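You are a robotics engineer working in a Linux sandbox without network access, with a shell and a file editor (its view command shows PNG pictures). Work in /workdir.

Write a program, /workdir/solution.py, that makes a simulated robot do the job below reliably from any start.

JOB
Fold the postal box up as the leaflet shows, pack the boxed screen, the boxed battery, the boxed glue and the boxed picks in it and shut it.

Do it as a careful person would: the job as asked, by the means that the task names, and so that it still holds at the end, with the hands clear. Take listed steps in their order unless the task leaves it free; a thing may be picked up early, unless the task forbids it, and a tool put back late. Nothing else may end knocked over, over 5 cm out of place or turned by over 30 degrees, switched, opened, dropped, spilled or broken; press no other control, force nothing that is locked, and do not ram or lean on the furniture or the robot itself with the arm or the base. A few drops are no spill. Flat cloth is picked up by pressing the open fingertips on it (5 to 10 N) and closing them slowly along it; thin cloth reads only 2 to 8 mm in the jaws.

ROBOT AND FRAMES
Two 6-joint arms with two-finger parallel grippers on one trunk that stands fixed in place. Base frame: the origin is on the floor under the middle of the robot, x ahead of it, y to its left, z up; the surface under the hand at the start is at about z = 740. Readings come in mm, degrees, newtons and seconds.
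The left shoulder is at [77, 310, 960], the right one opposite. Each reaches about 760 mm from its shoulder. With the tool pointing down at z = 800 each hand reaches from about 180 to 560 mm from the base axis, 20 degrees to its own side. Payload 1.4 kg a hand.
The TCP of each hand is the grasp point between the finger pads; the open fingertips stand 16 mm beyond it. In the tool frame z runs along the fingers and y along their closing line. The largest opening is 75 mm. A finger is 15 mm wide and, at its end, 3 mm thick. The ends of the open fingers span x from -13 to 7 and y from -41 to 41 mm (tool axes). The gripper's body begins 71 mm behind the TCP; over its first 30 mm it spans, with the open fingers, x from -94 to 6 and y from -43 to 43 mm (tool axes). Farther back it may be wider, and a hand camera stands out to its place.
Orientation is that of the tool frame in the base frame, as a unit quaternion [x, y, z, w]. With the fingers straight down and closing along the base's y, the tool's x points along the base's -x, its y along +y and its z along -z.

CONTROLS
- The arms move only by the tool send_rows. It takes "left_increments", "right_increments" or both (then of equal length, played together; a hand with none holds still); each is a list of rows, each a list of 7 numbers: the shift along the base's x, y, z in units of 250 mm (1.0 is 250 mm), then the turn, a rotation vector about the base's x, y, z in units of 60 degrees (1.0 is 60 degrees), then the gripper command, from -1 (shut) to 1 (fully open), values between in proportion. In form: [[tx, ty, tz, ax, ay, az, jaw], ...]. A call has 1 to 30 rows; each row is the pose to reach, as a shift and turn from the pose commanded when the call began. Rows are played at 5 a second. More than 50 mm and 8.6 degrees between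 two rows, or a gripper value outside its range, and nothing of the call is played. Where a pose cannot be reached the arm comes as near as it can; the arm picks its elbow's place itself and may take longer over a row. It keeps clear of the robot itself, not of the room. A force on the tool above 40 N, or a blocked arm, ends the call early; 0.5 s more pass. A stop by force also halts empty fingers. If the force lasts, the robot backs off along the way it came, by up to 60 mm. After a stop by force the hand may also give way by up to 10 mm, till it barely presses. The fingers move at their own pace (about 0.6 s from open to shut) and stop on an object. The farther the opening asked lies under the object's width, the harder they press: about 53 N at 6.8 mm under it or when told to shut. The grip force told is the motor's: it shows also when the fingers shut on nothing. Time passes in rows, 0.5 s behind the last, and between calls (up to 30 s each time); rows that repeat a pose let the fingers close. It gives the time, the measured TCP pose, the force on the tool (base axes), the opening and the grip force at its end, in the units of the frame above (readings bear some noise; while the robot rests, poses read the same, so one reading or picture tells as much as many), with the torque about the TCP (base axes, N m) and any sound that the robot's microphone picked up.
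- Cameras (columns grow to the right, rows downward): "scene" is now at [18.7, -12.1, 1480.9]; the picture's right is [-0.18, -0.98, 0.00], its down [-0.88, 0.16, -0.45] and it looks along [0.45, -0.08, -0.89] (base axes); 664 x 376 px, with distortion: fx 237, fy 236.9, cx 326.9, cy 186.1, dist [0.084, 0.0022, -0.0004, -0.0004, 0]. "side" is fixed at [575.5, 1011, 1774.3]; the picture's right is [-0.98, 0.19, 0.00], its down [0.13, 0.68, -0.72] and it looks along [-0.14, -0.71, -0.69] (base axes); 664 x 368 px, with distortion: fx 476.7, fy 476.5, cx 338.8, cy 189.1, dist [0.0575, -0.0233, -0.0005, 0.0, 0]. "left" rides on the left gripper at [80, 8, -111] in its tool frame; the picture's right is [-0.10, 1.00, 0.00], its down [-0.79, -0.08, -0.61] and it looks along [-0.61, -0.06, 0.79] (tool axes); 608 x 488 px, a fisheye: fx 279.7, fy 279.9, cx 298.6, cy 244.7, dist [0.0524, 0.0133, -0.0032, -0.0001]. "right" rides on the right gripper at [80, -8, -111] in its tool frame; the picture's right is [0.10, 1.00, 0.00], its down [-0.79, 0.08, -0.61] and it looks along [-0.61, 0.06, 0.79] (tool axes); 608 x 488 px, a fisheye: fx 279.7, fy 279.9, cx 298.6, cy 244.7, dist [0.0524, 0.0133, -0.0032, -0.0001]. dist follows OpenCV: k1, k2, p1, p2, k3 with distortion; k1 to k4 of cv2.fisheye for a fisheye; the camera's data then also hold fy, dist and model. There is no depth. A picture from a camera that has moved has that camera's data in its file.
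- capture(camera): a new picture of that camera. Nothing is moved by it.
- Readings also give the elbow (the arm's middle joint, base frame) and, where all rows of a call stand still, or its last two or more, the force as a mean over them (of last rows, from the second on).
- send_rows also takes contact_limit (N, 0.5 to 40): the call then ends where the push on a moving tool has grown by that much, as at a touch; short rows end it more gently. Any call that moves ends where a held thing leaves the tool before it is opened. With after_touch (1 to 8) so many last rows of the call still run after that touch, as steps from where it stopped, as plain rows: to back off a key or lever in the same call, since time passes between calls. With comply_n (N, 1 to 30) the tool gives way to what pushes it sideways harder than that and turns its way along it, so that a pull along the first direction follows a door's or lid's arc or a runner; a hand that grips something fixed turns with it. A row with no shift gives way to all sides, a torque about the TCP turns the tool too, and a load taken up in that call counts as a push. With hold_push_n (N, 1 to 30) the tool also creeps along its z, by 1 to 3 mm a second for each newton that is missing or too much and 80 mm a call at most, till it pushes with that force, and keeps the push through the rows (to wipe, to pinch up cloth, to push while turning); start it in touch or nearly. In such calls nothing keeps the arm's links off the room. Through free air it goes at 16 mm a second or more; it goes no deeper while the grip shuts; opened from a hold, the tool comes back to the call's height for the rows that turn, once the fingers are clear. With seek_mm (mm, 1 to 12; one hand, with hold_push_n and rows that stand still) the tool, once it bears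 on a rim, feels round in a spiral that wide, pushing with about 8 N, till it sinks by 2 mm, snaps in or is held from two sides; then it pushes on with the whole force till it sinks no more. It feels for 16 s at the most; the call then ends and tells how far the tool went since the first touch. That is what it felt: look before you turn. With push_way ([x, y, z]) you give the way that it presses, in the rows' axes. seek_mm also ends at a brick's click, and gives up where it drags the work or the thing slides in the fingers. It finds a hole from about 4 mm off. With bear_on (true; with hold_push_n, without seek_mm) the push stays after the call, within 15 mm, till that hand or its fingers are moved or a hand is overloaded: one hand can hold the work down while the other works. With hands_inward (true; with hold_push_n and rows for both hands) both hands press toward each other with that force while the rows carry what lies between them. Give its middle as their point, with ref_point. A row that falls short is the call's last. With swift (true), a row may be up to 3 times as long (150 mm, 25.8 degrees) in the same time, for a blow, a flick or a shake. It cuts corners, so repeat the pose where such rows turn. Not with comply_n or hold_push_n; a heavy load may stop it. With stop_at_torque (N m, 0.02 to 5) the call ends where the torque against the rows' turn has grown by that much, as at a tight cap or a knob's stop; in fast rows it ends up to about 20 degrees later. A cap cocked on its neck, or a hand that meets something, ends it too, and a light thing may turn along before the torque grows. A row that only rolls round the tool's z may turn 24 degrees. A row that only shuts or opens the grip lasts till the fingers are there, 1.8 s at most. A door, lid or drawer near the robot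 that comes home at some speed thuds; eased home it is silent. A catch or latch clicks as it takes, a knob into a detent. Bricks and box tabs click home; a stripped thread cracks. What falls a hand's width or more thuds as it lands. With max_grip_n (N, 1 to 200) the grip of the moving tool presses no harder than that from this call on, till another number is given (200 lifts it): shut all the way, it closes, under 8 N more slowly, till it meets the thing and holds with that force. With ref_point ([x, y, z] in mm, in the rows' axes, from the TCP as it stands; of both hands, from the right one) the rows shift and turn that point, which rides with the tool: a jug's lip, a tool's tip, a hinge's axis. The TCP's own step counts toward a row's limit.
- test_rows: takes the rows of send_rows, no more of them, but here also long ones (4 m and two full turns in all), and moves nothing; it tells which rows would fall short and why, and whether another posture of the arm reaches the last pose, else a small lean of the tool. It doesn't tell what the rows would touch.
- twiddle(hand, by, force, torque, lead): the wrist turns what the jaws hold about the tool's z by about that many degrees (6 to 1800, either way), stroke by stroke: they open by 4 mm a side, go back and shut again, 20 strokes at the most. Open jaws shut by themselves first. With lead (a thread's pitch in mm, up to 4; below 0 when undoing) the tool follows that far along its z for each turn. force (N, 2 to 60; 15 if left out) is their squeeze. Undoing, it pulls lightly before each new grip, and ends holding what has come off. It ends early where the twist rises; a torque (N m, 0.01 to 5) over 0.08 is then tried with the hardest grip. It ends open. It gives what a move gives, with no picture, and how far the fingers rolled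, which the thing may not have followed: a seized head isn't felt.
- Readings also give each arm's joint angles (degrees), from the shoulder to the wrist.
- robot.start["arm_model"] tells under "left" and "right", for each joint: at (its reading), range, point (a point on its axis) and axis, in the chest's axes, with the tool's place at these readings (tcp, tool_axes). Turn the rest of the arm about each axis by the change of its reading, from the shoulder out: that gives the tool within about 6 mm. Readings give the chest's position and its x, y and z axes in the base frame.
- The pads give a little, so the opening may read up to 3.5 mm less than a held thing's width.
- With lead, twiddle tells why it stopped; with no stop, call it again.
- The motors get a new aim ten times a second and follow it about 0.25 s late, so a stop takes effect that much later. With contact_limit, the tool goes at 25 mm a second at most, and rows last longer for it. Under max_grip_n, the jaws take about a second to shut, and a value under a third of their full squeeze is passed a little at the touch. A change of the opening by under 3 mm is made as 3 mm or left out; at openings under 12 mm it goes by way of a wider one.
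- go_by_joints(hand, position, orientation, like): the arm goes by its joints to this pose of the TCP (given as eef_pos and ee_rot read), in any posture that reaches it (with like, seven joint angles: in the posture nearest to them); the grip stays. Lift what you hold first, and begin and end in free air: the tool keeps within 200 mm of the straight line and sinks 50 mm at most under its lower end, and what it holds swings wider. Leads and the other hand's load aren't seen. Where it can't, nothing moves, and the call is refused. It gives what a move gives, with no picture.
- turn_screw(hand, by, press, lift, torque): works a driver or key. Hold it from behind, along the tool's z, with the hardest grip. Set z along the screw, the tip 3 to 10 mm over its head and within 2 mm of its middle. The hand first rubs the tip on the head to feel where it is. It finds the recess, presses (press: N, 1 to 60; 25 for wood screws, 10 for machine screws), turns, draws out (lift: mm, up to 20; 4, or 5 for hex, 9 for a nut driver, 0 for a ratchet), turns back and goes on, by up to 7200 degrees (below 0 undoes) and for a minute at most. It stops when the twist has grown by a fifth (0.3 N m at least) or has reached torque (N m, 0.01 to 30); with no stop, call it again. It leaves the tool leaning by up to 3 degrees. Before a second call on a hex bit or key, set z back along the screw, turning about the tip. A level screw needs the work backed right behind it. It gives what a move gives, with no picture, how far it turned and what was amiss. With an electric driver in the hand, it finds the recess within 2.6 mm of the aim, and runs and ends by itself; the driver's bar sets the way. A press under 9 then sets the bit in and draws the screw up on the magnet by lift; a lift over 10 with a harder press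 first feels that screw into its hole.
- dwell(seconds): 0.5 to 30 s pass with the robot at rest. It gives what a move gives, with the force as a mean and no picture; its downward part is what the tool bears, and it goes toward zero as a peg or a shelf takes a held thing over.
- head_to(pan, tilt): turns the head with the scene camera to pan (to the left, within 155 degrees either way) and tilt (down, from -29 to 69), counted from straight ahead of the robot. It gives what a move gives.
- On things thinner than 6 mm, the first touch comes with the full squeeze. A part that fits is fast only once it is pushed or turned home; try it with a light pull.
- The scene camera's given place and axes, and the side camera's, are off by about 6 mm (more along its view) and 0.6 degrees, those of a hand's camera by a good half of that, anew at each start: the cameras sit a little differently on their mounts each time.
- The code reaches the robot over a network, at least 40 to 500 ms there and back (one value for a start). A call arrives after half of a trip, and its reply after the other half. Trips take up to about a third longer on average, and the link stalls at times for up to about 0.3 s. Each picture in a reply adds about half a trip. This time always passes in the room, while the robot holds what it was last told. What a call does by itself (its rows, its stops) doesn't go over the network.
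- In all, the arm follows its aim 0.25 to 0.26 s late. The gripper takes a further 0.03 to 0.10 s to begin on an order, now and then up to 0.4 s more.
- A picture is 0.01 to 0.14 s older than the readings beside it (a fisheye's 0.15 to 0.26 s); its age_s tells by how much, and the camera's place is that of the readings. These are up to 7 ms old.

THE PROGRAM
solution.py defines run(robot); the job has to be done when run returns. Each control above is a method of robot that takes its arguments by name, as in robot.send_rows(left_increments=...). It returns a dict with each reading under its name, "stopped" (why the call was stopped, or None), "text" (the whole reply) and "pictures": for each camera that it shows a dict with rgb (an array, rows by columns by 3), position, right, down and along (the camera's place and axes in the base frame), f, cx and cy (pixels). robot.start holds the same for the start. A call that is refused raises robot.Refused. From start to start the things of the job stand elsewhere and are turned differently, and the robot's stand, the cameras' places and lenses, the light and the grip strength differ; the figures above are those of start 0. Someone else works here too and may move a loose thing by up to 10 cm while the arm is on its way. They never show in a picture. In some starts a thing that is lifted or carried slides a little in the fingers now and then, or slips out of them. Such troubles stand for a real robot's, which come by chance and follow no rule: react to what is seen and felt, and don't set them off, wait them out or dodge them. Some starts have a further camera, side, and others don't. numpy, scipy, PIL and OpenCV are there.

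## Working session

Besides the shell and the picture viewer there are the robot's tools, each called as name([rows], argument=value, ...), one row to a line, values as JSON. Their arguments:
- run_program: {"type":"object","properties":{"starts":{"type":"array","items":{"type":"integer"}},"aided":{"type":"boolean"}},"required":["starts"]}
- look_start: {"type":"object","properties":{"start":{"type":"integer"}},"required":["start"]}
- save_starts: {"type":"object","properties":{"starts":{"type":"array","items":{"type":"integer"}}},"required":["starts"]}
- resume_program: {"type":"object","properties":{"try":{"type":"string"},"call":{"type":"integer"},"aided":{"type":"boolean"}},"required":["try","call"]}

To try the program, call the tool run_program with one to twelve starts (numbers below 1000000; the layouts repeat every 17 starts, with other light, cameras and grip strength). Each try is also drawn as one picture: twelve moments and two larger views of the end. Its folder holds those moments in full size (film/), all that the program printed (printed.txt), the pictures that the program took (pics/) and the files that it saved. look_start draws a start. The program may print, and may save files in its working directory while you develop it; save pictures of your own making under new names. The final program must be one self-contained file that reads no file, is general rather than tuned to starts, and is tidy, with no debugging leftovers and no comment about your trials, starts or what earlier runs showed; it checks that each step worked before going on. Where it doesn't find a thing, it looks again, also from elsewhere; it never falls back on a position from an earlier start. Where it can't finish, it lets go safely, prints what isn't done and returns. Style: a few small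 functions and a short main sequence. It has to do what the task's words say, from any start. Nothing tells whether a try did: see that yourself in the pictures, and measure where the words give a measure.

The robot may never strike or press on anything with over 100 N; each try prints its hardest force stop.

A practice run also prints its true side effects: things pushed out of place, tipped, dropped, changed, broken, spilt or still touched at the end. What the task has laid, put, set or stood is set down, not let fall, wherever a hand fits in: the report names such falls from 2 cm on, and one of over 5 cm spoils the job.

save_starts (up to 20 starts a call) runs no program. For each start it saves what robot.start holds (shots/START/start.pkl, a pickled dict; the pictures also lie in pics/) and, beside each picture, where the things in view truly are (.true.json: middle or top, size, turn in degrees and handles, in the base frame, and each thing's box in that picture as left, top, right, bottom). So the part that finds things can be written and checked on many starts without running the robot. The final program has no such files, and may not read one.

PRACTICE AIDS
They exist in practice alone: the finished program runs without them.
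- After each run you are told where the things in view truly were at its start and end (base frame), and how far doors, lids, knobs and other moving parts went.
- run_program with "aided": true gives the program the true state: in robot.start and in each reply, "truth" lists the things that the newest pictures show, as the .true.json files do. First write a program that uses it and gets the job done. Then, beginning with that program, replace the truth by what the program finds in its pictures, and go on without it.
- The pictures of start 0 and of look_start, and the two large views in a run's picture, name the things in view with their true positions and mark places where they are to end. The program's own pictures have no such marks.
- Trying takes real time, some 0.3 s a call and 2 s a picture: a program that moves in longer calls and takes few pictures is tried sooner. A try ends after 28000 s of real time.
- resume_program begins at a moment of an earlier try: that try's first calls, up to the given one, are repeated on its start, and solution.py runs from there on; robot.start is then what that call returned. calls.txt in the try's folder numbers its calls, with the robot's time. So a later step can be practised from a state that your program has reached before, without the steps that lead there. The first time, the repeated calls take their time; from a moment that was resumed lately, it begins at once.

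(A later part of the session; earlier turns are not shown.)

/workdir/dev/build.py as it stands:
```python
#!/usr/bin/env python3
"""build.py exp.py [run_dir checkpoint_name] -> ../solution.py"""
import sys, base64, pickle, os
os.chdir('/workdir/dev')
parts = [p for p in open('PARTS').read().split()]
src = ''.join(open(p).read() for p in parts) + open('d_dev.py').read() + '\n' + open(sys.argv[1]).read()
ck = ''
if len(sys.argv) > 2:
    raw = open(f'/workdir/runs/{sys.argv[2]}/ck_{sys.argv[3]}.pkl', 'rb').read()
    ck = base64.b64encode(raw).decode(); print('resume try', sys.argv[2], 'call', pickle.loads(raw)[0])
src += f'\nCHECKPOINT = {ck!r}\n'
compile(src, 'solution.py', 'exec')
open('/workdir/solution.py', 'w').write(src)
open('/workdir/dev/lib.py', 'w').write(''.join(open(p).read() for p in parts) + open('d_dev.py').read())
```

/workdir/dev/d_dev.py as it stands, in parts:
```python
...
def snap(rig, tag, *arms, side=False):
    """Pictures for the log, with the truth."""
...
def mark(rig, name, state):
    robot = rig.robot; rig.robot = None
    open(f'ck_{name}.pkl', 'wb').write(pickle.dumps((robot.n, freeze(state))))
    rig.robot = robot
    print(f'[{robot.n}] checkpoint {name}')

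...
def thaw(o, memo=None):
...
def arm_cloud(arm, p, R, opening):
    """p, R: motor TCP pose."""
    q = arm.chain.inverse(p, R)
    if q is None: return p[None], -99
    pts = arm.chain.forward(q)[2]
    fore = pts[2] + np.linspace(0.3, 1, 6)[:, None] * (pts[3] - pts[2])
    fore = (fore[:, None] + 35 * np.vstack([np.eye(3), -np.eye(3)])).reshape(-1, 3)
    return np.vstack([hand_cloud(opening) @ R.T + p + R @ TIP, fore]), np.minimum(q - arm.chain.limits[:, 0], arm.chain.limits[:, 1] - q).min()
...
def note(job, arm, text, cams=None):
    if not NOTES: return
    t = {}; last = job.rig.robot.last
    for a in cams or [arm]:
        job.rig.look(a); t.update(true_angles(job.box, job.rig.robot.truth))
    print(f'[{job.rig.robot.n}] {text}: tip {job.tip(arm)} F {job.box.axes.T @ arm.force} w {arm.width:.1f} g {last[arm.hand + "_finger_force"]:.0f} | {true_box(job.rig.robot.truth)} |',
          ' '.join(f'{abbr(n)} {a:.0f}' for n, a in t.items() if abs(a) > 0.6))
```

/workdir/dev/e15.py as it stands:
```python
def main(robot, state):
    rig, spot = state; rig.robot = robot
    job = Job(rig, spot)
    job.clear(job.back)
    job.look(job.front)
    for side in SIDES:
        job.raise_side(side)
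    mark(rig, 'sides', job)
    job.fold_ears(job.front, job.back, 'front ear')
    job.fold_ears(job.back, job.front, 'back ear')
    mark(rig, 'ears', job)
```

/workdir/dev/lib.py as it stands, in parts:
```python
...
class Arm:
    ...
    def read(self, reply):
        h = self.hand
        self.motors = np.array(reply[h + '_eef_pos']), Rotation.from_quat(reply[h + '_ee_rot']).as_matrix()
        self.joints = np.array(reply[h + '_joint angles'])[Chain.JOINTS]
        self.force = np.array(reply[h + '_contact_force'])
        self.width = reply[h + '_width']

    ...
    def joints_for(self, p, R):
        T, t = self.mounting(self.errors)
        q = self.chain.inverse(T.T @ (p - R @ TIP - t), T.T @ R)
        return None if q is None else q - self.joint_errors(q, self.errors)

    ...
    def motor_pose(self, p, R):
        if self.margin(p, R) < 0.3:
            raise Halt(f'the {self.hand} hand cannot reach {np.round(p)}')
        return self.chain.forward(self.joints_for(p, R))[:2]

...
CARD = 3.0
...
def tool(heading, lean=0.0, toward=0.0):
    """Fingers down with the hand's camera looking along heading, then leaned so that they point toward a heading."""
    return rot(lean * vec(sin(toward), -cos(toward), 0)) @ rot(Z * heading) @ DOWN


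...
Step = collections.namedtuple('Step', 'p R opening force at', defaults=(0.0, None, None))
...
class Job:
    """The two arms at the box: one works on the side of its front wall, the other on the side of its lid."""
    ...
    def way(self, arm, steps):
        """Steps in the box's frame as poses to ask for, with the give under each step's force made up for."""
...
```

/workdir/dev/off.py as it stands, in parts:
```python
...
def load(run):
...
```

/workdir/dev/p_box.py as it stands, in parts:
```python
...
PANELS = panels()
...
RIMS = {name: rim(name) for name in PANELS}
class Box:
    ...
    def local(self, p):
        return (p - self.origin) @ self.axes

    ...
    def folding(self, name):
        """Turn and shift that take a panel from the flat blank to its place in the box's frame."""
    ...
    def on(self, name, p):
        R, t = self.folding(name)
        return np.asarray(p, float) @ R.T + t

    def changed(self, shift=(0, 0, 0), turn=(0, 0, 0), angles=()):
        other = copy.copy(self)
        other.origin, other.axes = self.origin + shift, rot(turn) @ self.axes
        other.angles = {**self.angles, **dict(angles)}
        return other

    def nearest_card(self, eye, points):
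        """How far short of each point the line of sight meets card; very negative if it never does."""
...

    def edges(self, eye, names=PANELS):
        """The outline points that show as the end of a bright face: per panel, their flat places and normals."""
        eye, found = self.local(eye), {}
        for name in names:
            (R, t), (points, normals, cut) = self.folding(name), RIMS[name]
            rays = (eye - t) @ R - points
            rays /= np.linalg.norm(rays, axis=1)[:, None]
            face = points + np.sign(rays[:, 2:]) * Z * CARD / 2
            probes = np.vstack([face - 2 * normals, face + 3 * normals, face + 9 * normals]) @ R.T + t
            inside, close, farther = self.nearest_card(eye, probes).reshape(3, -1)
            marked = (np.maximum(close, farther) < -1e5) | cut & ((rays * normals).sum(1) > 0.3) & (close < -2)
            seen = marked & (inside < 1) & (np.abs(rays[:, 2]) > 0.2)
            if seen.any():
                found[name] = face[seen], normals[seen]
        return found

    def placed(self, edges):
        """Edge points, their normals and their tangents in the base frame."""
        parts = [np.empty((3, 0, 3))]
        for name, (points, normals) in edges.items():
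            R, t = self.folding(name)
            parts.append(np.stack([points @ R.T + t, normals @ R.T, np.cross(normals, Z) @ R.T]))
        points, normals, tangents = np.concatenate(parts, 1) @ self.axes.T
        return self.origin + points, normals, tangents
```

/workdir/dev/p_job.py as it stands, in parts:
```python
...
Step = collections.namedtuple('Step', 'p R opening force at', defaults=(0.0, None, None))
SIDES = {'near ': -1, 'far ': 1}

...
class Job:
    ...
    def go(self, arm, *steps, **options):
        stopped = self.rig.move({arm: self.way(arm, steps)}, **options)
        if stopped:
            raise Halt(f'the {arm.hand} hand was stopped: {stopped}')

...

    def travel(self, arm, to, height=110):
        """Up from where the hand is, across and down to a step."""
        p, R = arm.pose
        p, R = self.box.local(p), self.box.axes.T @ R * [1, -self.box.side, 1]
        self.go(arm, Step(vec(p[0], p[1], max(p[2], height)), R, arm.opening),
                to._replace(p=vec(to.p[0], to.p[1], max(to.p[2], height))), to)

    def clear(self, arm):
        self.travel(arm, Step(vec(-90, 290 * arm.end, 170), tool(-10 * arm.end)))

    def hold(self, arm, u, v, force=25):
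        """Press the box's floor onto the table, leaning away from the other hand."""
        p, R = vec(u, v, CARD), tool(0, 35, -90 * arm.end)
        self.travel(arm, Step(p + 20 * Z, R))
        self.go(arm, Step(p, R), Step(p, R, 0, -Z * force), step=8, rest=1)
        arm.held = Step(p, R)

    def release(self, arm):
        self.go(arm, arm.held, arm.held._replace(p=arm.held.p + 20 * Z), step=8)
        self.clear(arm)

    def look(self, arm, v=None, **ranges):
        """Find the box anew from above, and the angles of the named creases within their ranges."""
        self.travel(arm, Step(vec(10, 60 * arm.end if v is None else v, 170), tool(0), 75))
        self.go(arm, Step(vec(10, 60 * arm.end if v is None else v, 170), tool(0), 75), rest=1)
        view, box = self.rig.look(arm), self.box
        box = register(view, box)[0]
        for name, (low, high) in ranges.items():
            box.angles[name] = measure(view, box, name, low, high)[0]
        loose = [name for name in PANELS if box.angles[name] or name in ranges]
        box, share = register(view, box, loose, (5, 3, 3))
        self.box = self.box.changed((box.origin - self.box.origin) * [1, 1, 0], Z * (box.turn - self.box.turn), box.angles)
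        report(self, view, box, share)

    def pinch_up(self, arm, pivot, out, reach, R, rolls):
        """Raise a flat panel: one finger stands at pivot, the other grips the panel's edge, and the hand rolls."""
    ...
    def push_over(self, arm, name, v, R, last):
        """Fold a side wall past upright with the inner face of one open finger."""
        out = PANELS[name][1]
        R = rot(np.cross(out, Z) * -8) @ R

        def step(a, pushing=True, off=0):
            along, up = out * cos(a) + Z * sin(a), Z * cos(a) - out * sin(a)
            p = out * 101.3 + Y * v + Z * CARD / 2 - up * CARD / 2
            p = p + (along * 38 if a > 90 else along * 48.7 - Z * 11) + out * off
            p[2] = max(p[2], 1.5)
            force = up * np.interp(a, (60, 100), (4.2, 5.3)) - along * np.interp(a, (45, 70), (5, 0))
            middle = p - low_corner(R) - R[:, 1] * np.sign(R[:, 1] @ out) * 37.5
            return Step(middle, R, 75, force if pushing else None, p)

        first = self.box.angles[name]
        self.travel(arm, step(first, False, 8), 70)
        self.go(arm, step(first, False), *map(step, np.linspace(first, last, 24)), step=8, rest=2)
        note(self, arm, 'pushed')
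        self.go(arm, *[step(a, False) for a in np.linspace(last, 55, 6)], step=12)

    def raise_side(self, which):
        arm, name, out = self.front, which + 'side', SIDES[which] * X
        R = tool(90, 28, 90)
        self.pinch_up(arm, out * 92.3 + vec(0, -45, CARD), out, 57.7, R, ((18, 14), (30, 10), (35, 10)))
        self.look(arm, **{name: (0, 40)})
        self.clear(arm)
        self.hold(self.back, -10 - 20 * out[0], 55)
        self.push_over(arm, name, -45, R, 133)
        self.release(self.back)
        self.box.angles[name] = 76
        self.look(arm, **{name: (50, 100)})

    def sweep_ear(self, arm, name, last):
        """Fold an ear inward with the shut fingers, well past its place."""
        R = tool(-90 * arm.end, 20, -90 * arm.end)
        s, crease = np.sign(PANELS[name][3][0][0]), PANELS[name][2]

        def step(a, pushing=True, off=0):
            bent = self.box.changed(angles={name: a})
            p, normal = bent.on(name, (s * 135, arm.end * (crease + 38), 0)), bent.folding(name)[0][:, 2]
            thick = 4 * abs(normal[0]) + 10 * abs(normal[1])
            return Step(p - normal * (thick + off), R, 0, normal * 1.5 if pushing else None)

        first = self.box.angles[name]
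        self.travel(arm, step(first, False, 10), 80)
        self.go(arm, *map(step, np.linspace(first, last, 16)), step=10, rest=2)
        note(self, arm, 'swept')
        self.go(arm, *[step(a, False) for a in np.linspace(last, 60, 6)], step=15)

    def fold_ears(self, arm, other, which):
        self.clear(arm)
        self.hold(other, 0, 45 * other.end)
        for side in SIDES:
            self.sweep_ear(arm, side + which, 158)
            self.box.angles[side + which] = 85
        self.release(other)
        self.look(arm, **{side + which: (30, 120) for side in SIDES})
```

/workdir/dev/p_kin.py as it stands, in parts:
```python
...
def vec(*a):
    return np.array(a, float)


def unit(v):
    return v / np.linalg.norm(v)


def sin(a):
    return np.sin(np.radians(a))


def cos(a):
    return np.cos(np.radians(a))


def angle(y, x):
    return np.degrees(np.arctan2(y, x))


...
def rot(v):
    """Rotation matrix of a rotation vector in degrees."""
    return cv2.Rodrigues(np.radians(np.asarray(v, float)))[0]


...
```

resume_program(try="008_start3", call=37, aided=true)

```text
start 3: the program ran to its end; ended at 132 s after 16 calls; force stops 0; side effects: kit box is still touched; kit box right side is still touched; picture: runs/023_start3/film.png
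truly, at the start (base frame, mm): postal box middle [392.0, 3.0, 741.0], turned -178.0 degrees; boxed screen middle [368.0, 476.0, 749.0], turned -108.0 degrees; postal box inside top [392.0, 1.0, 743.0], turned -178.0 degrees; boxed battery middle [463.0, 255.0, 749.0], turned -101.0 degrees; boxed glue middle [468.0, -470.0, 750.0], turned 94.0 degrees; boxed picks middle [319.0, -384.0, 748.0], turned 47.0 degrees; postal box right back ear middle [270.0, -106.0, 741.0], turned to 0.0 degrees (shut 90.0, open 0.0); postal box right lid wing middle [283.0, -210.0, 741.0], turned to 0.0 degrees (shut 90.0, open 0.0); postal box back wall middle [395.0, -103.0, 741.0], turned to -0.0 degrees (shut 90.0, open 0.0); postal box lid middle [399.0, -203.0, 741.0], turned to 0.0 degrees (shut 90.0, open 0.0); postal box right side middle [266.0, -1.0, 741.0], turned to 0.0 degrees (shut 90.0, open 0.0); postal box lid flap middle [402.0, -299.0, 741.0], turned to 0.0 degrees (shut 90.0, open 0.0); postal box left lid wing middle [514.0, -202.0, 741.0], turned to 0.0 degrees (shut 90.0, open 0.0); postal box left back ear middle [521.0, -98.0, 741.0], turned to 0.0 degrees (shut 90.0, open 0.0); postal box right front ear middle [262.0, 106.0, 741.0], turned to -0.0 degrees (shut 90.0, open 0.0); postal box left side middle [517.0, 7.0, 741.0], turned to 0.0 degrees (shut 90.0, open 0.0)
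truly, at the end (base frame, mm): postal box middle [386.0, 4.0, 741.0], turned -177.0 degrees; boxed screen middle [368.0, 476.0, 749.0], turned -108.0 degrees; postal box inside top [386.0, 3.0, 743.0], turned -177.0 degrees; boxed battery middle [463.0, 255.0, 749.0], turned -101.0 degrees; boxed glue middle [468.0, -470.0, 750.0], turned 94.0 degrees; boxed picks middle [319.0, -384.0, 748.0], turned 47.0 degrees; postal box right side middle [262.0, -2.0, 748.0], turned to 15.7 degrees (shut 90.0, open 0.0); postal box right front ear middle [257.0, 106.0, 748.0], turned to 0.0 degrees (shut 90.0, open 0.0); postal box front wall middle [381.0, 110.0, 742.0], turned to 0.0 degrees (shut 90.0, open 0.0); postal box right back ear middle [267.0, -107.0, 748.0], turned to 0.0 degrees (shut 90.0, open 0.0); postal box wall top middle [380.0, 137.0, 742.0], turned to -0.0 degrees (shut 90.0, open 0.0); postal box inner wall middle [379.0, 164.0, 742.0], turned to 0.0 degrees (shut 90.0, open 0.0); postal box right lid wing middle [281.0, -210.0, 742.0], turned to 0.0 degrees (shut 90.0, open 0.0); postal box back wall middle [391.0, -101.0, 742.0], turned to 0.0 degrees (shut 90.0, open 0.0); postal box lid flap middle [401.0, -298.0, 741.0], turned to 0.0 degrees (shut 90.0, open 0.0); postal box lid middle [396.0, -202.0, 742.0], turned to -0.0 degrees (shut 90.0, open 0.0)
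truly, parts that move: postal box right back ear turns from 90 (shut) to 0 (open) degrees: 0 at the start, 0 to 0 on the way, 0 at the end; postal box right lid wing turns from 90 (shut) to 0 (open) degrees: 0 at the start, 0 to 0 on the way, 0 at the end; postal box back wall turns from 90 (shut) to 0 (open) degrees: -0 at the start, -0 to -0 on the way, 0 at the end; postal box lid turns from 90 (shut) to 0 (open) degrees: 0 at the start, 0 to 0 on the way, -0 at the end; postal box right side turns from 90 (shut) to 0 (open) degrees: 0 at the start, 0 to 39.2 on the way, 15.7 at the end; postal box lid flap turns from 90 (shut) to 0 (open) degrees: 0 at the start, 0 to 0 on the way, 0 at the end; postal box left lid wing turns from 90 (shut) to 0 (open) degrees: 0 at the start, 0 to 0 on the way, 0 at the end; postal box left back ear turns from 90 (shut) to 0 (open) degrees: 0 at the start, 0 to 0 on the way, 0 at the end
```

```bash
cd /workdir/dev; ./lg
```

```text
023_start3
[41] look [386.4   8.2 739.3] 3.0 q0.95 | 392,3,741 -178 t0 | 
[46] roll 18 w 51.7: tip [-127.4  -46.9    8.4] F [ 0.6 -1.2 26. ] w 50.2 g 9 | 389,4,741 -178 t0 | NS 23
   [48] TIGHT hands 258 platform 17 joints 33
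[51] roll 30 w 48.6: tip [-127.3  -45.6   12.6] F [ 1.8 -1.  27. ] w 45.1 g 8 | 386,4,742 -177 t0 | NS 39
   [53] TIGHT hands 259 platform 10 joints 32
   [53] left hand out of reach, approached as far as the arm can row 10 (row 10: the arm would meet the robot's body; short by 8.0 mm and 2.0 degrees)
Traceback (most recent call last):
  File "solution.py", line 906, in run
    main(tap, thaw(state))
    ~~~~^^^^^^^^^^^^^^^^^^
  File "solution.py", line 976, in main
    job.raise_side(side)
    ~~~~~~~~~~~~~~^^^^^^
  File "solution.py", line 785, in raise_side
    self.pinch_up(arm, out * 92.3 + vec(0, -45, CARD), out, 57.7, R, ((18, 14), (30, 10), (35, 10)))
    ~~~~~~~~~~~~~^^^^^^^^^^^^^^^^^^^^^^^^^^^^^^^^^^^^^^^^^^^^^^^^^^^^^^^^^^^^^^^^^^^^^^^^^^^^^^^^^^^
  File "solution.py", line 751, in pinch_up
    self.go(arm, landed, step(-3, span, span, -22 * Z), step=8)
    ~~~~~~~^^^^^^^^^^^^^^^^^^^^^^^^^^^^^^^^^^^^^^^^^^^^^^^^^^^^
  File "solution.py", line 700, in go
    stopped = self.rig.move({arm: self.way(arm, steps)}, **options)
  File "solution.py", line 234, in move
    stopped = self.play({arm: t[k:k + size] for arm, t in tracks.items()}, options)
  File "solution.py", line 941, in play
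    return _play(self, tracks, options)
  File "solution.py", line 249, in play
    raise Halt('an arm is in the way of the robot itself')
<run_path>.Halt: an arm is in the way of the robot itself
```

```bash
cd /workdir/dev; cat > t3.py <<'E'
from off import *
def ck(run, name):
    return thaw(pickle.load(open(f'/workdir/runs/{run}/ck_{name}.pkl', 'rb'))[1])
if __name__ == '__main__':
    rig, spot = ck('008_start3', 'cal'); job = Job(rig, spot); a = job.front
    for lean in (28, 15, 0):
      for f in (None, -22 * Z):
        R = rot(np.cross(-X, Z) * -3) @ tool(90, lean, 90)
        p, Rw, o = job.way(a, [Step(vec(-135, -45, 5), R, 63, f)])[0]
        mp = a.motor_pose(p, Rw); c, m = arm_cloud(a, *mp, 63)
        d = np.linalg.norm(np.maximum(c - [150, 999, 855], [0, -999, 770] - c).clip(0), axis=1)
        print(lean, p, mp[0], a.joints_for(p, Rw), d.min(), d.argmin(), len(c), c[d.argmin()])
    print(a.errors)
E
python3 t3.py
```

```text
28 [250.1  45.8 745. ] [246.7  33.4 769.5] [ 52.3  18.5 142.6 -10.2  76.6 -32.7] 36.2103314323123 39 346 [186.2  73.9 856.2]
28 [219.6  84.8 727. ] [218.2  70.8 749. ] [ 52.3  20.  143.9  -2.7  77.  -31.8] 12.36753328651318 22 346 [162.4  90.7 789.8]
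15 [250.1  45.8 745. ] [245.7  28.7 768.2] [ 57.   23.4 130.3   7.6  85.1 -30.2] 35.606327601882505 42 346 [185.5  63.7 857.1]
15 [228.6  65.3 733.3] [225.6  47.8 754.9] [ 57.   25.  131.5  10.5  83.2 -29.3] 19.347174174597654 22 346 [169.3  62.4 797.3]
0 [250.1  45.8 745. ] [244.3  24.3 765.5] [ 61.1  33.  114.4  26.9  93.  -26.6] 35.10959916662051 22 346 [185.1  30.6 805.9]
0 [238.2  38.4 731.7] [233.1  17.6 752.3] [ 61.2  34.5 115.4  24.   88.8 -25.8] 26.440751960475666 22 346 [176.4  25.4 795.9]
[-1.1  0.1  0.1  3.8 -1.2 -0.7  0.1  0.   0.6  0.6 -0.4  0.7 -4.5 -0.1  0.2 -0.1  9.3  1.9 -4.8  0.  -1. ]
```

```bash
cd /workdir/dev; python3 - <<'E'
s=open('p_job.py').read()
s=s.replace("SIDES = {'near ': -1, 'far ': 1}","SIDES = {'far ': 1, 'near ': -1}")
s=s.replace("R = tool(90, 28, 90)\n","R = tool(90, 19 + 9 * out[0], 90)\n").replace("((18, 14), (30, 10), (35, 10))","((19, 14), (33, 10))")
open('p_job.py','w').write(s)
E
python3 build.py e15.py 008_start3 cal
```

```text
resume try 008_start3 call 37
```

resume_program(try="008_start3", call=37, aided=true)

```text
start 3: the program ran to its end; ended at 353 s after 91 calls; force stops 0; side effects: none; picture: runs/024_start3/film.png
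truly, at the start (base frame, mm): postal box middle [392.0, 3.0, 741.0], turned -178.0 degrees; boxed screen middle [368.0, 476.0, 749.0], turned -108.0 degrees; postal box inside top [392.0, 1.0, 743.0], turned -178.0 degrees; boxed battery middle [463.0, 255.0, 749.0], turned -101.0 degrees; boxed glue middle [468.0, -470.0, 750.0], turned 94.0 degrees; boxed picks middle [319.0, -384.0, 748.0], turned 47.0 degrees; postal box right back ear middle [270.0, -106.0, 741.0], turned to 0.0 degrees (shut 90.0, open 0.0); postal box right lid wing middle [283.0, -210.0, 741.0], turned to 0.0 degrees (shut 90.0, open 0.0); postal box back wall middle [395.0, -103.0, 741.0], turned to -0.0 degrees (shut 90.0, open 0.0); postal box lid middle [399.0, -203.0, 741.0], turned to 0.0 degrees (shut 90.0, open 0.0); postal box right side middle [266.0, -1.0, 741.0], turned to 0.0 degrees (shut 90.0, open 0.0); postal box lid flap middle [402.0, -299.0, 741.0], turned to 0.0 degrees (shut 90.0, open 0.0); postal box left lid wing middle [514.0, -202.0, 741.0], turned to 0.0 degrees (shut 90.0, open 0.0); postal box left back ear middle [521.0, -98.0, 741.0], turned to 0.0 degrees (shut 90.0, open 0.0); postal box right front ear middle [262.0, 106.0, 741.0], turned to -0.0 degrees (shut 90.0, open 0.0); postal box left side middle [517.0, 7.0, 741.0], turned to 0.0 degrees (shut 90.0, open 0.0)
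truly, at the end (base frame, mm): postal box middle [394.0, 13.0, 742.0], turned -166.0 degrees; boxed screen middle [368.0, 476.0, 749.0], turned -108.0 degrees; postal box inside top [394.0, 11.0, 743.0], turned -166.0 degrees; boxed battery middle [463.0, 255.0, 749.0], turned -101.0 degrees; boxed glue middle [468.0, -470.0, 750.0], turned 94.0 degrees; boxed picks middle [319.0, -384.0, 748.0], turned 47.0 degrees; postal box left back ear middle [501.0, -44.0, 776.0], turned to 86.0 degrees (shut 90.0, open 0.0); postal box back wall middle [419.0, -90.0, 742.0], turned to -0.3 degrees (shut 90.0, open 0.0); postal box right back ear middle [311.0, -115.0, 765.0], turned to 11.1 degrees (shut 90.0, open 0.0); postal box right side middle [282.0, -15.0, 762.0], turned to 56.2 degrees (shut 90.0, open 0.0); postal box left side middle [504.0, 40.0, 762.0], turned to 59.3 degrees (shut 90.0, open 0.0); postal box right front ear middle [287.0, 69.0, 778.0], turned to 84.9 degrees (shut 90.0, open 0.0); postal box left front ear middle [460.0, 117.0, 777.0], turned to 75.5 degrees (shut 90.0, open 0.0); postal box inner wall middle [356.0, 168.0, 742.0], turned to -0.0 degrees (shut 90.0, open 0.0); postal box lid middle [443.0, -188.0, 742.0], turned to 0.3 degrees (shut 90.0, open 0.0); postal box front wall middle [369.0, 115.0, 742.0], turned to 0.5 degrees (shut 90.0, open 0.0)
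truly, parts that move: postal box right back ear turns from 90 (shut) to 0 (open) degrees: 0 at the start, 0 to 15.1 on the way, 11.1 at the end; postal box right lid wing turns from 90 (shut) to 0 (open) degrees: 0 at the start, 0 to 0.1 on the way, 0.1 at the end; postal box back wall turns from 90 (shut) to 0 (open) degrees: -0 at the start, -1.3 to -0 on the way, -0.3 at the end; postal box lid turns from 90 (shut) to 0 (open) degrees: 0 at the start, 0 to 0.3 on the way, 0.3 at the end; postal box right side turns from 90 (shut) to 0 (open) degrees: 0 at the start, 0 to 132.1 on the way, 56.2 at the end; postal box lid flap turns from 90 (shut) to 0 (open) degrees: 0 at the start, -0.1 to 0 on the way, -0.1 at the end; postal box left lid wing turns from 90 (shut) to 0 (open) degrees: 0 at the start, 0 to 0 on the way, 0 at the end; postal box left back ear turns from 90 (shut) to 0 (open) degrees: 0 at the start, -4.5 to 158.3 on the way, 86 at the end
```

```bash
cd /workdir/dev; cat > lg <<'E'
#!/bin/bash
cd /workdir/runs; d=${1:-$(ls -dt * | head -1)}; echo $d; grep -v 'the force on the tool changed by' $d/log.txt | grep -v '^blank\|^ \[\|^    [~^]\|^Traceback\|in run$\|main(tap' | cut -c1-${W:-220}
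E
./lg
```

```text
024_start3
[41] look [386.1   8.1 739.2] 2.9 q0.95 | 392,3,741 -178 t0 | 
[46] roll 19 w 51.0: tip [112.9 -42.1   3.3] F [ 3.5 -0.7 24.3] w 49.8 g 10 | 392,3,741 -178 t0 | FS 23
[51] roll 33 w 51.0: tip [113.5 -42.6   6.2] F [ 2.9  2.  22.4] w 43.7 g 1 | 394,4,742 -178 t0 | FS 42
[56] look [387.5   7.1 740.4] 2.3 q0.95 | 393,4,742 -178 t0 | FS 13/15
[62] pushed: tip [ 34.8 -42.   35.8] F [ 5.2 -1.   4. ] w 75.0 g 0 | 393,4,741 -178 t0 | FS 137 FFE -4 FBE -4
[68] look [386.5   8.  739.9] 2.5 q0.94 | 393,5,742 -178 t0 | FS 76/75 FFE 0/-1
[73] roll 19 w 49.8: tip [-123.7  -42.3    8.2] F [ 0.5 -0.6 26.4] w 48.2 g 9 | 390,5,741 -178 t0 | NS 23
[78] roll 33 w 46.1: tip [-124.9  -42.    11.7] F [ 1.4 -0.  26.8] w 43.7 g 14 | 387,6,742 -177 t0 | NS 42
[83] look [381.1  10.8 739.6] 3.7 q0.94 | 387,6,742 -177 t0 | NS 15/14 FS 76/75 FFE 0/-1
[90] pushed: tip [-34.1 -39.7  38.3] F [-3.8 -1.9  2.2] w 75.0 g 0 | 387,6,741 -177 t0 | NS 132 FBE -1 FS 75
[96] look [381.6  10.4 740.4] 3.6 q0.93 | 387,7,742 -177 t0 | NS 71/72 FS 76/75 FFE 0/-1
[96] checkpoint sides
[102] swept: tip [ 93.6 -44.8  42. ] F [-2.  -0.9  0.5] w 0.0 g 0 | 387,7,741 -177 t0 | FFE 151 FS 67 NS 72 FBE -1
[106] swept: tip [-97.2 -48.5  39.8] F [-0.5 -0.1  0.2] w 0.0 g 0 | 387,7,741 -177 t0 | NFE 155 NS 65 FBE -1 FS 67
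[112] look [382.   12.  739.9] 3.6 q0.87 | 387,7,742 -177 t0 | NS 64/65 NFE 31/85 FS 69/67 FFE 82/82
[118] swept: tip [98.9 44.3 43.1] F [-1.2  0.5  0.2] w 0.0 g 38 | 387,5,742 -177 t0 | FBE 158 FS 68 NFE 85 FFE 84 NS 65
[122] swept: tip [-101.6   45.1   42.1] F [-0.5  1.1  0.7] w 0.0 g 38 | 387,5,742 -177 t0 | NS 72 NBE 15 NFE 85 FFE 84 FS 68 FBE 86
   [126] TIGHT hands 221 platform 98 joints 4
   [127] TIGHT hands 233 platform 224 joints 4
[128] look [378.1  11.5 739.8] 7.3 q0.16 | 394,13,742 -166 t0 | NS 68/56 NFE 33/85 NBE 35/11 FS 72/59 FFE 82/76 FBE 107/86
[128] checkpoint ears
```

```bash
cd /workdir/dev; python3 vw.py . 3 0.75 - 102 106 112 118 122 128
```

```text
6 (732, 1368, 3)
```

View /tmp/a.png

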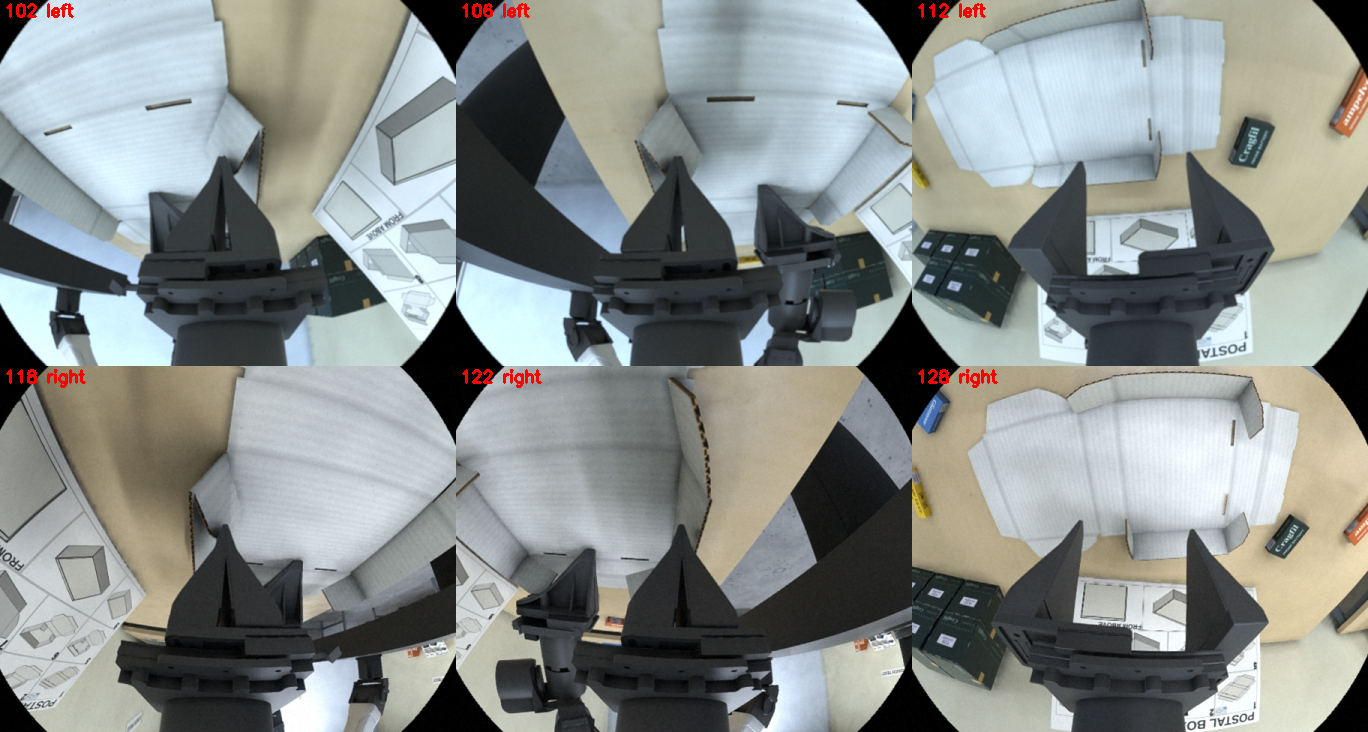

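```bash
cd /workdir/dev; python3 - <<'E'
s=open('p_box.py').read()
a=s.index("    def edges(self, eye")
s=s[:a]+'''    def edges(self, eye, names=PANELS):
        """Where a bright face is seen to end: per panel, the flat points, the ways across and the ways along."""
        eye, found = self.local(eye), {}
        for name in names:
            (R, t), (points, normals, cut) = self.folding(name), RIMS[name]
            rays = (eye - t) @ R - points
            rays /= np.linalg.norm(rays, axis=1)[:, None]
            facing = np.sign(rays[:, 2:]) * Z
            face = points + facing * CARD / 2
            probes = np.vstack([face - 2 * normals, face + 3 * normals, face + 9 * normals]) @ R.T + t
            inside, close, farther = self.nearest_card(eye, probes).reshape(3, -1)
            brown = cut & ((rays * normals).sum(1) > 0.3) & (close < -2)
            on_table = (np.maximum(close, farther) < -1e5) & (np.abs(rays[:, 2]) > 0.2)
            seen = (brown | on_table) & (inside < 1)
            if seen.any():
                found[name] = np.stack([face, np.where(brown[:, None], -facing, normals), np.cross(normals, Z)])[:, seen]
        return found

    def placed(self, edges):
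        """Edges in the base frame."""
        parts = [np.empty((3, 0, 3))]
        for name, flat in edges.items():
            R, t = self.folding(name)
            parts.append(flat @ R.T + [[t], [0 * t], [0 * t]])
        points, across, along = np.concatenate(parts, 1) @ self.axes.T
        return self.origin + points, across, along
'''
open('p_box.py','w').write(s)
s=open('p_job.py').read()
s=s.replace('''        self.travel(arm, Step(vec(10, 60 * arm.end if v is None else v, 170), tool(0), 75))
        self.go(arm, Step(vec(10, 60 * arm.end if v is None else v, 170), tool(0), 75), rest=1)
''','''        self.travel(arm, Step(vec(-10, 60 * arm.end if v is None else v, 190), tool(0), 75), rest=2)
''')
s=s.replace("def travel(self, arm, to, height=110):","def travel(self, arm, to, height=110, **options):").replace("max(to.p[2], height))), to)","max(to.p[2], height))), to, **options)")
s=s.replace("tool(-10 * arm.end)))","tool(0)))").replace("vec(-90, 290 * arm.end, 170)","vec(-40, 290 * arm.end, 170)")
a=s.index("    def sweep_ear")
s=s[:a]+'''    def sweep_ear(self, arm, name, last):
        """Fold an ear inward with the shut fingers, well past its place."""
        R = tool(-90 * arm.end, 20, -90 * arm.end)
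        s, crease = np.sign(PANELS[name][3][0][0]), PANELS[name][2]
        finger = FINGER @ R.T

        def step(a, pushing=True, off=0):
            bent = self.box.changed(angles={name: a})
            top, normal = bent.on(name, (s * 148, arm.end * (crease + 35), 0)), bent.folding(name)[0][:, 2]
            p, push = top + 24 * R[:, 2], unit(normal * [1, 1, 0])
            p -= push * (((p + finger - top) @ normal).max() / (push @ normal) + off)
            return Step(p, R, 0, push * 1.5 if pushing else None)

        first = self.box.angles[name]
        self.travel(arm, step(first, False, 8), 80)
        self.go(arm, *map(step, np.linspace(first, last, 16)), step=10, rest=2)
        note(self, arm, 'swept')
        back = [step(a, False) for a in np.linspace(last, 60, 6)]
        self.go(arm, *back, back[-1]._replace(p=back[-1].p + 50 * Z), step=15)

    def fold_ears(self, arm, other, which):
        self.clear(arm)
        self.hold(other, 0, 45 * other.end)
        for side in SIDES:
            self.sweep_ear(arm, side + which, 158)
            self.box.angles[side + which] = 85
        self.release(other)
        self.look(arm, **{side + which: (0, 120) for side in SIDES})

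    def roll_front(self, u=-20):
        """Raise the front wall and fold its top and the inner wall over with one finger while the other backs it."""
        arm = self.front

        def step(front, top, inner, r, under, lean, opening, force):
            p = self.box.changed(angles=dict(front=front, top=top, inner=inner)).on('inner', (u, -136 - r, -under))
            R = tool(0, lean, 90)
            if opening is None:
                opening = (p[1] + 82.8) / cos(lean)
            p[2] = max(p[2], 1.2)
            return Step(p - R[:, 1] * opening / 2, R, opening, force)

        def raising(a):
            total = a + 22
            force = 2.7 * vec(0, sin(a), cos(a)) + np.interp(a, (20, 60), (3, 0)) * vec(0, cos(a), -sin(a))
            return step(a, 11, 11, 40, np.interp(total, (20, 60), (6, 1.5)), 45, 0, force)

        start = Step(vec(u, -196, 1.2), tool(0, 45, 90))
        self.travel(arm, start._replace(p=start.p + 15 * Z), 70)
        self.go(arm, start, start._replace(p=vec(u, -179, 1.2), force=vec(0, 2, -1)), step=5, rest=1)
        note(self, arm, 'under')
        self.go(arm, *map(raising, np.linspace(-3, 90, 20)), step=10, rest=2)
        note(self, arm, 'raised')
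        over = [step(90, t, 11, 35, 1, 45, min(55, t * 1.5), 6 * vec(0, cos(t + 11), -sin(t + 11))) for t in range(11, 50, 6)]
        self.go(arm, *over, step=8, rest=2)
        note(self, arm, 'over')
        for total in ((60, 70, 80, 90, 100), (110, 120, 130, 140), (150, 160, 170, 175)):
            down = [step(90, min(a - 12, 90), a - min(a - 12, 90), 33, 0, np.interp(a, (60, 100, 140), (45, 22, 0)), None,
                         vec(0, 5, -7 * sin(a))) for a in total]
            self.go(arm, *down, step=6, rest=2, max_grip_n=30)
            note(self, arm, f'down {total[-1]}')
        self.go(arm, down[-1]._replace(opening=0), step=6, rest=4)
        note(self, arm, 'squeezed')
        self.go(arm, down[-1]._replace(opening=0, p=down[-1].p - 3 * Z, force=vec(0, 3, -15)), step=4, rest=2)
        note(self, arm, 'pushed')
        self.go(arm, down[-1]._replace(opening=40, force=None), rest=3)
        note(self, arm, 'opened')

    def lift_front(self):
        arm = self.front
        self.pinch_up(arm, vec(-20, -121, CARD), -Y, 61.5, tool(0), ((30, 14), (36, 10), (38, 10)))
        self.look(arm, inner=(0, 60))
'''
s=s.replace("SIDES = {","# corners of the shut fingers at their tips and 24 mm up, in the tool's frame\nFINGER = np.array([(x, s * y, z) for z, y, back in ((0, 1.5, -5), (-24, 8, -25)) for x in (back, 6) for s in (-1, 1)])\nSIDES = {")
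s=s.replace('''        self.go(arm, *[step(a, False) for a in np.linspace(last, 55, 6)], step=12)''','''        back = [step(a, False) for a in np.linspace(last, 55, 6)]
        self.go(arm, *back, back[-1]._replace(p=back[-1].p + 50 * Z), step=12)''')
open('p_job.py','w').write(s)
E
cat > e16.py <<'E'
def main(robot, job):
    rig = job.rig; rig.robot = robot
    job.fold_ears(job.front, job.back, 'front ear')
    job.fold_ears(job.back, job.front, 'back ear')
    job.clear(job.back)
    mark(rig, 'ears', job)
    job.lift_front()
    job.clear(job.front)
    job.hold(job.back, -25, 15)
    mark(rig, 'held', job)
    job.roll_front()
    job.clear(job.front)
    job.release(job.back)
    snap(rig, 'end', None, side=True)
E
python3 build.py e16.py 024_start3 sides
```

```text
resume try 024_start3 call 96
```

resume_program(try="024_start3", call=96, aided=true)

```text
start 3: the program ran to its end; ended at 475 s after 77 calls; force stops 0; side effects: none; picture: runs/025_start3/film.png
truly, at the start (base frame, mm): postal box middle [392.0, 3.0, 741.0], turned -178.0 degrees; boxed screen middle [368.0, 476.0, 749.0], turned -108.0 degrees; postal box inside top [392.0, 1.0, 743.0], turned -178.0 degrees; boxed battery middle [463.0, 255.0, 749.0], turned -101.0 degrees; boxed glue middle [468.0, -470.0, 750.0], turned 94.0 degrees; boxed picks middle [319.0, -384.0, 748.0], turned 47.0 degrees; postal box right back ear middle [270.0, -106.0, 741.0], turned to 0.0 degrees (shut 90.0, open 0.0); postal box right lid wing middle [283.0, -210.0, 741.0], turned to 0.0 degrees (shut 90.0, open 0.0); postal box back wall middle [395.0, -103.0, 741.0], turned to -0.0 degrees (shut 90.0, open 0.0); postal box lid middle [399.0, -203.0, 741.0], turned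 to 0.0 degrees (shut 90.0, open 0.0); postal box right side middle [266.0, -1.0, 741.0], turned to 0.0 degrees (shut 90.0, open 0.0); postal box lid flap middle [402.0, -299.0, 741.0], turned to 0.0 degrees (shut 90.0, open 0.0); postal box left lid wing middle [514.0, -202.0, 741.0], turned to 0.0 degrees (shut 90.0, open 0.0); postal box left back ear middle [521.0, -98.0, 741.0], turned to 0.0 degrees (shut 90.0, open 0.0); postal box right front ear middle [262.0, 106.0, 741.0], turned to -0.0 degrees (shut 90.0, open 0.0); postal box left side middle [517.0, 7.0, 741.0], turned to 0.0 degrees (shut 90.0, open 0.0)
truly, at the end (base frame, mm): postal box middle [385.0, 12.0, 742.0], turned -178.0 degrees; boxed screen middle [368.0, 476.0, 749.0], turned -108.0 degrees; postal box inside top [385.0, 10.0, 743.0], turned -178.0 degrees; boxed battery middle [463.0, 255.0, 749.0], turned -101.0 degrees; boxed glue middle [468.0, -470.0, 750.0], turned 94.0 degrees; boxed picks middle [319.0, -384.0, 748.0], turned 47.0 degrees; postal box lid flap middle [398.0, -291.0, 741.0], turned to 0.0 degrees (shut 90.0, open 0.0); postal box lid middle [394.0, -195.0, 742.0], turned to -0.0 degrees (shut 90.0, open 0.0); postal box right lid wing middle [279.0, -203.0, 742.0], turned to 0.0 degrees (shut 90.0, open 0.0); postal box inner wall middle [378.0, 171.0, 748.0], turned to 1.7 degrees (shut 90.0, open 0.0); postal box wall top middle [380.0, 144.0, 743.0], turned to 10.6 degrees (shut 90.0, open 0.0); postal box right front ear middle [272.0, 114.0, 764.0], turned to 0.8 degrees (shut 90.0, open 0.0); postal box left lid wing middle [509.0, -193.0, 742.0], turned to 0.0 degrees (shut 90.0, open 0.0); postal box right back ear middle [281.0, -98.0, 764.0], turned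 to 0.8 degrees (shut 90.0, open 0.0); postal box back wall middle [390.0, -94.0, 742.0], turned to 0.0 degrees (shut 90.0, open 0.0); postal box front wall middle [381.0, 117.0, 742.0], turned to 0.5 degrees (shut 90.0, open 0.0)
truly, parts that move: postal box right back ear turns from 90 (shut) to 0 (open) degrees: 0 at the start, -0.5 to 0.8 on the way, 0.8 at the end; postal box right lid wing turns from 90 (shut) to 0 (open) degrees: 0 at the start, 0 to 0 on the way, 0 at the end; postal box back wall turns from 90 (shut) to 0 (open) degrees: -0 at the start, -0 to 0.1 on the way, 0 at the end; postal box lid turns from 90 (shut) to 0 (open) degrees: 0 at the start, 0 to 0 on the way, -0 at the end; postal box right side turns from 90 (shut) to 0 (open) degrees: 0 at the start, 0 to 132.1 on the way, 71.4 at the end; postal box lid flap turns from 90 (shut) to 0 (open) degrees: 0 at the start, 0 to 0 on the way, 0 at the end; postal box left lid wing turns from 90 (shut) to 0 (open) degrees: 0 at the start, 0 to 0 on the way, 0 at the end; postal box left back ear turns from 90 (shut) to 0 (open) degrees: 0 at the start, -4.5 to 0.6 on the way, 0.6 at the end
```

```bash
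cd /workdir/dev; ./lg
```

```text
025_start3
[102] swept: tip [ 99.8 -81.2  34.7] F [  1.9 -13.5  13.2] w 0.0 g 0 | 387,6,742 -177 t0 | FFE 15 FS 98 FBE -2 NS 72 inner 1
[106] swept: tip [-101.9  -53.2   25.8] F [-0.9 -1.7  0.7] w 0.0 g 0 | 387,6,741 -177 t0 | NS 99 FBE -1 FS 75 inner 1
[111] look [382.4  11.1 739.8] 3.5 q0.94 | 387,6,742 -177 t0 | inner 0/1 NS 71/72 NFE 1/1 FS 76/75 FFE 2/2
[117] swept: tip [100.9  45.2  31.8] F [-1.   3.8  1.4] w 0.0 g 38 | 387,3,741 -177 t0 | FS 100 inner 1 FFE 2 NFE 1 NS 72
[121] swept: tip [-103.2   48.8   27.2] F [-1.   1.1  2.6] w 0.0 g 38 | 386,3,741 -178 t0 | NS 99 inner 1 NFE 1 FFE 2 FS 75
   [125] TIGHT hands 236 platform 97 joints 4
[126] look [382.4   5.3 740.6] 3.1 q0.93 | 386,2,742 -178 t0 | inner 0/1 NS 70/72 NFE 2/1 NBE 1/1 FS 76/75 FFE 2 FBE 1/1
   [127] TIGHT hands 249 platform 201 joints 4
[127] checkpoint ears
[132] roll 30 w 58.7: tip [ -21.1 -151.6   12.1] F [ 1.7 -0.8 23.1] w 51.4 g 6 | 386,5,742 -178 t0 | inner 14 top 23 NFE 1 FFE 2 NS 72 FS 75
[137] roll 36 w 52.5: tip [ -22.1 -153.5   13. ] F [ 1.1 -0.8 24.7] w 48.8 g 7 | 386,7,742 -178 t0 | inner 16 top 30 NFE 1 FFE 2 NS 72 FS 75
[142] roll 38 w 57.3: tip [ -22.1 -157.8   14. ] F [ 0.9 -1.2 22.7] w 48.2 g 7 | 385,11,742 -178 t0 | inner 15 top 28 NFE 1 FFE 2 NS 71 FS 75
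[146] look [379.8  16.1 740. ] 3.3 q0.94 | 385,11,742 -178 t0 | top 0/9 inner 11/2 NS 71/71 NFE 1/1 NBE 1 FS 76/75 FFE 2/2 FBE 2
[149] checkpoint held
[152] under: tip [ -21.3 -178.7    1.7] F [-0.5 -2.4  0. ] w 0.0 g 0 | 385,11,741 -178 t0 | inner 2 top 9 NS 71 NBE 1 NFE 1 FS 75 FFE 2
[154] raised: tip [-22.5 -63.7  99.8] F [-1.4 -0.3 -0.1] w 0.0 g 0 | 385,11,741 -178 t0 | NS 71 NBE 1 top 11 NFE 1 inner 2 FS 75 FFE 2
[156] over: tip [-22.7 -68.9  50.9] F [ 0.1 -0.3 -0.5] w 55.0 g 0 | 385,11,741 -178 t0 | top 11 NS 71 NFE 1 inner 2 NBE 1 FS 75 FFE 2
[158] down 100: tip [-19.1 -54.1  36.6] F [-1.4 -0.3 -0.6] w 44.0 g 0 | 385,11,741 -178 t0 | NS 71 top 11 NFE 1 inner 2 NBE 1 FFE 2 FS 75
[160] down 140: tip [-14.5 -45.6  24.9] F [-0.6 -1.2  0.4] w 31.2 g 0 | 385,11,741 -178 t0 | NS 71 top 11 NFE 1 NBE 1 inner 2 FS 75 FFE 2
[162] down 175: tip [-14.6 -55.1  17.9] F [ 0.5  0.9 -0.3] w 12.2 g 0 | 385,11,741 -178 t0 | top 11 NS 71 NFE 1 inner 2 NBE 1 FFE 2 FS 75
[164] squeezed: tip [-14.9 -55.   18.1] F [0.7 0.4 0.1] w 0.0 g 7 | 385,11,741 -178 t0 | top 11 NS 71 NFE 1 inner 2 NBE 1 FFE 2 FS 75
[166] pushed: tip [-16.8 -65.2   5.8] F [0.5 0.2 0.9] w 0.0 g 6 | 385,11,741 -178 t0 | top 11 NS 71 inner 2 NFE 1 NBE 1 FFE 2 FS 75
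[168] opened: tip [-22.4 -76.1  15.5] F [ 0.4  0.5 -0.2] w 40.0 g 0 | 385,11,741 -178 t0 | top 11 NS 71 inner 2 NFE 1 NBE 1 FFE 2 FS 75
[173] end: box [385.0, 12.0, 742.0] -178 t0 EBr=1 EFr=1 I=2 T=11
```

```bash
cd /workdir/dev; python3 - <<'E'
s=open('p_job.py').read()
a=s.index("    def sweep_ear"); b=s.index("    def fold_ears")
s=s[:a]+'''    def sweep_ear(self, arm, side, ear):
        """Push an ear round with one finger, then squeeze it toward its wall with the other finger backing the wall."""
        name, wall, s = side + ear, side + 'side', SIDES[side]
        R = tool(-90 * arm.end, 20, -90 * arm.end)
        finger = FINGER * [1, -s * np.sign(R[0, 1]), 1] @ R.T
        rest, crease = self.box.angles[wall], PANELS[name][2]

        def step(a, pushing=True, off=0):
            upright = np.interp(a, (0, 15, 60, 90, 120), (rest, 94, 90, rest + 5, 88)) if pushing else rest
            bent = self.box.changed(angles={name: a, wall: upright})
            top, normal = bent.on(name, (s * 147, arm.end * (crease + 38), 0)), bent.folding(name)[0][:, 2]
            p, push = top + 24 * R[:, 2], unit(normal * [1, 1, 0])
            p -= push * (((p + finger - top) @ normal).max() / (push @ normal) + off)
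            backing = s * (bent.on(wall, (s * 150, 0, 0)) - p)[0] + np.interp(a, (90, 125), (15, 0))
            opening = np.interp(a, (20, 65), (0, backing))
            return Step(p + X * s * opening / 2, R, opening, push * np.interp(a, (90, 140), (1.5, 0)) if pushing else None)

        first = self.box.angles[name]
        self.travel(arm, step(first, False, 8), 80)
        for part in ((first, 45), (45, 100), (100, 162)):
            self.go(arm, *map(step, np.linspace(*part, 8)), step=10, rest=2, max_grip_n=10)
            note(self, arm, f'swept {part[1]}')
        back = [step(a, False) for a in np.linspace(150, 70, 5)]
        self.go(arm, *back, back[-1]._replace(p=back[-1].p + 50 * Z), step=15)

'''+s[b:]
s=s.replace("self.sweep_ear(arm, side + which, 158)","self.sweep_ear(arm, side, which)")
s=s.replace("# corners of the shut fingers at their tips and 24 mm up, in the tool's frame\nFINGER = np.array([(x, s * y, z) for z, y, back in ((0, 1.5, -5), (-24, 8, -25)) for x in (back, 6) for s in (-1, 1)])",
"# corners of one finger at its tip and 24 mm up, in the tool's axes\nFINGER = np.array([(x, y, z) for z, thick, back in ((0, 2, -5), (-24, 8, -25)) for x in (back, 6) for y in (0, thick)])")
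a=s.index("        def raising(a):"); b=s.index("        over = [")
s=s[:a]+'''        def raising(a):
            return step(a, 16, 8, 35, 1.5, 45, 0, 3 * vec(0, sin(a + 20), cos(a + 20)))

        start = step(self.box.angles['front'], 10, 2, 35, 12, 45, 0, None)
        self.travel(arm, start._replace(p=start.p - 45 * Y), 70)
        self.go(arm, start, *map(raising, np.linspace(self.box.angles['front'], 90, 8)), step=10, rest=2)
        note(self, arm, 'raised')
'''+s[b:]
s=s.replace("for t in range(11, 50, 6)]","for t in range(20, 50, 6)]")
a=s.index("    def lift_front")
s=s[:a]+'''    def scoop(self, arm, panel, u, edge, crease, bends, last):
        """Slide one open finger under a raised edge and lift it until the wall at the floor stands at an angle."""
        R, inward = tool(0, 50, -90 * arm.end), -arm.end * Y
        up = R[:, 1] * np.sign(R[2, 1])

        def step(a, gap=0.0):
            bent = self.box.changed(angles={crease: a, **bends})
            slope = a + sum(bends.values())
            p = bent.on(panel, (u, edge - 12 * arm.end, -np.interp(slope, (10, 40), (6, 0)) - gap))
            arc = unit(p - vec(u, 81.3 * arm.end, 0))
            force = np.cross(arc, X) * arm.end * -0.27 / np.linalg.norm(p[1:] - [81.3 * arm.end, 0]) * 1000
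            force = force - arc * np.interp(slope, (30, 60), (1.5, 0))
            return Step(vec(p[0], p[1], max(p[2], 1.2)) + up * 30, R, 60, None if gap else force)

        start = Step(vec(u, edge + 14 * arm.end, 1.2) + up * 30, R, 60)
        self.travel(arm, start._replace(p=start.p + 15 * Z), 90)
        self.go(arm, start, start._replace(p=start.p + 26 * inward, force=1.5 * inward - Z), step=5, rest=1)
        note(self, arm, 'under')
        for part in ((-5, 20), (20, 50), (50, last)):
            self.go(arm, *map(step, np.linspace(*part, 8)), step=10, rest=2)
            note(self, arm, f'lifted {part[1]}')
        back = [step(a, 3) for a in np.linspace(last, 35, 6)]
        self.go(arm, *back, back[-1]._replace(p=back[-1].p - 50 * inward), step=15)

    def lift_front(self):
        arm = self.front
        self.pinch_up(arm, vec(-20, -121, CARD), -Y, 61.5, tool(0), ((30, 14), (38, 10)))
        self.look(arm, top=(0, 40))
'''
open('p_job.py','w').write(s)
E
cat > e16.py <<'E'
def main(robot, job):
    rig = job.rig; rig.robot = robot
    job.fold_ears(job.front, job.back, 'front ear')
    job.fold_ears(job.back, job.front, 'back ear')
    job.clear(job.back)
    mark(rig, 'ears', job)
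    job.lift_front()
    job.clear(job.front)
    job.hold(job.back, -25, 15)
    job.scoop(job.front, 'inner', -20, -182.5, 'front', dict(top=17, inner=8), 88)
    job.box.angles['front'] = 45
    mark(rig, 'held', job)
    job.roll_front()
    job.clear(job.front)
    job.release(job.back)
    snap(rig, 'end', None, side=True)
E
python3 - <<'E'
import numpy as np
X=np.eye(3)[0]
for end in (-1,1): print(end, np.cross(np.array([0,end,0.]),X)*end*-1)
E
python3 build.py e16.py 024_start3 sides
```

```text
-1 [-0.  0.  1.]
1 [-0. -0.  1.]
resume try 024_start3 call 96
```

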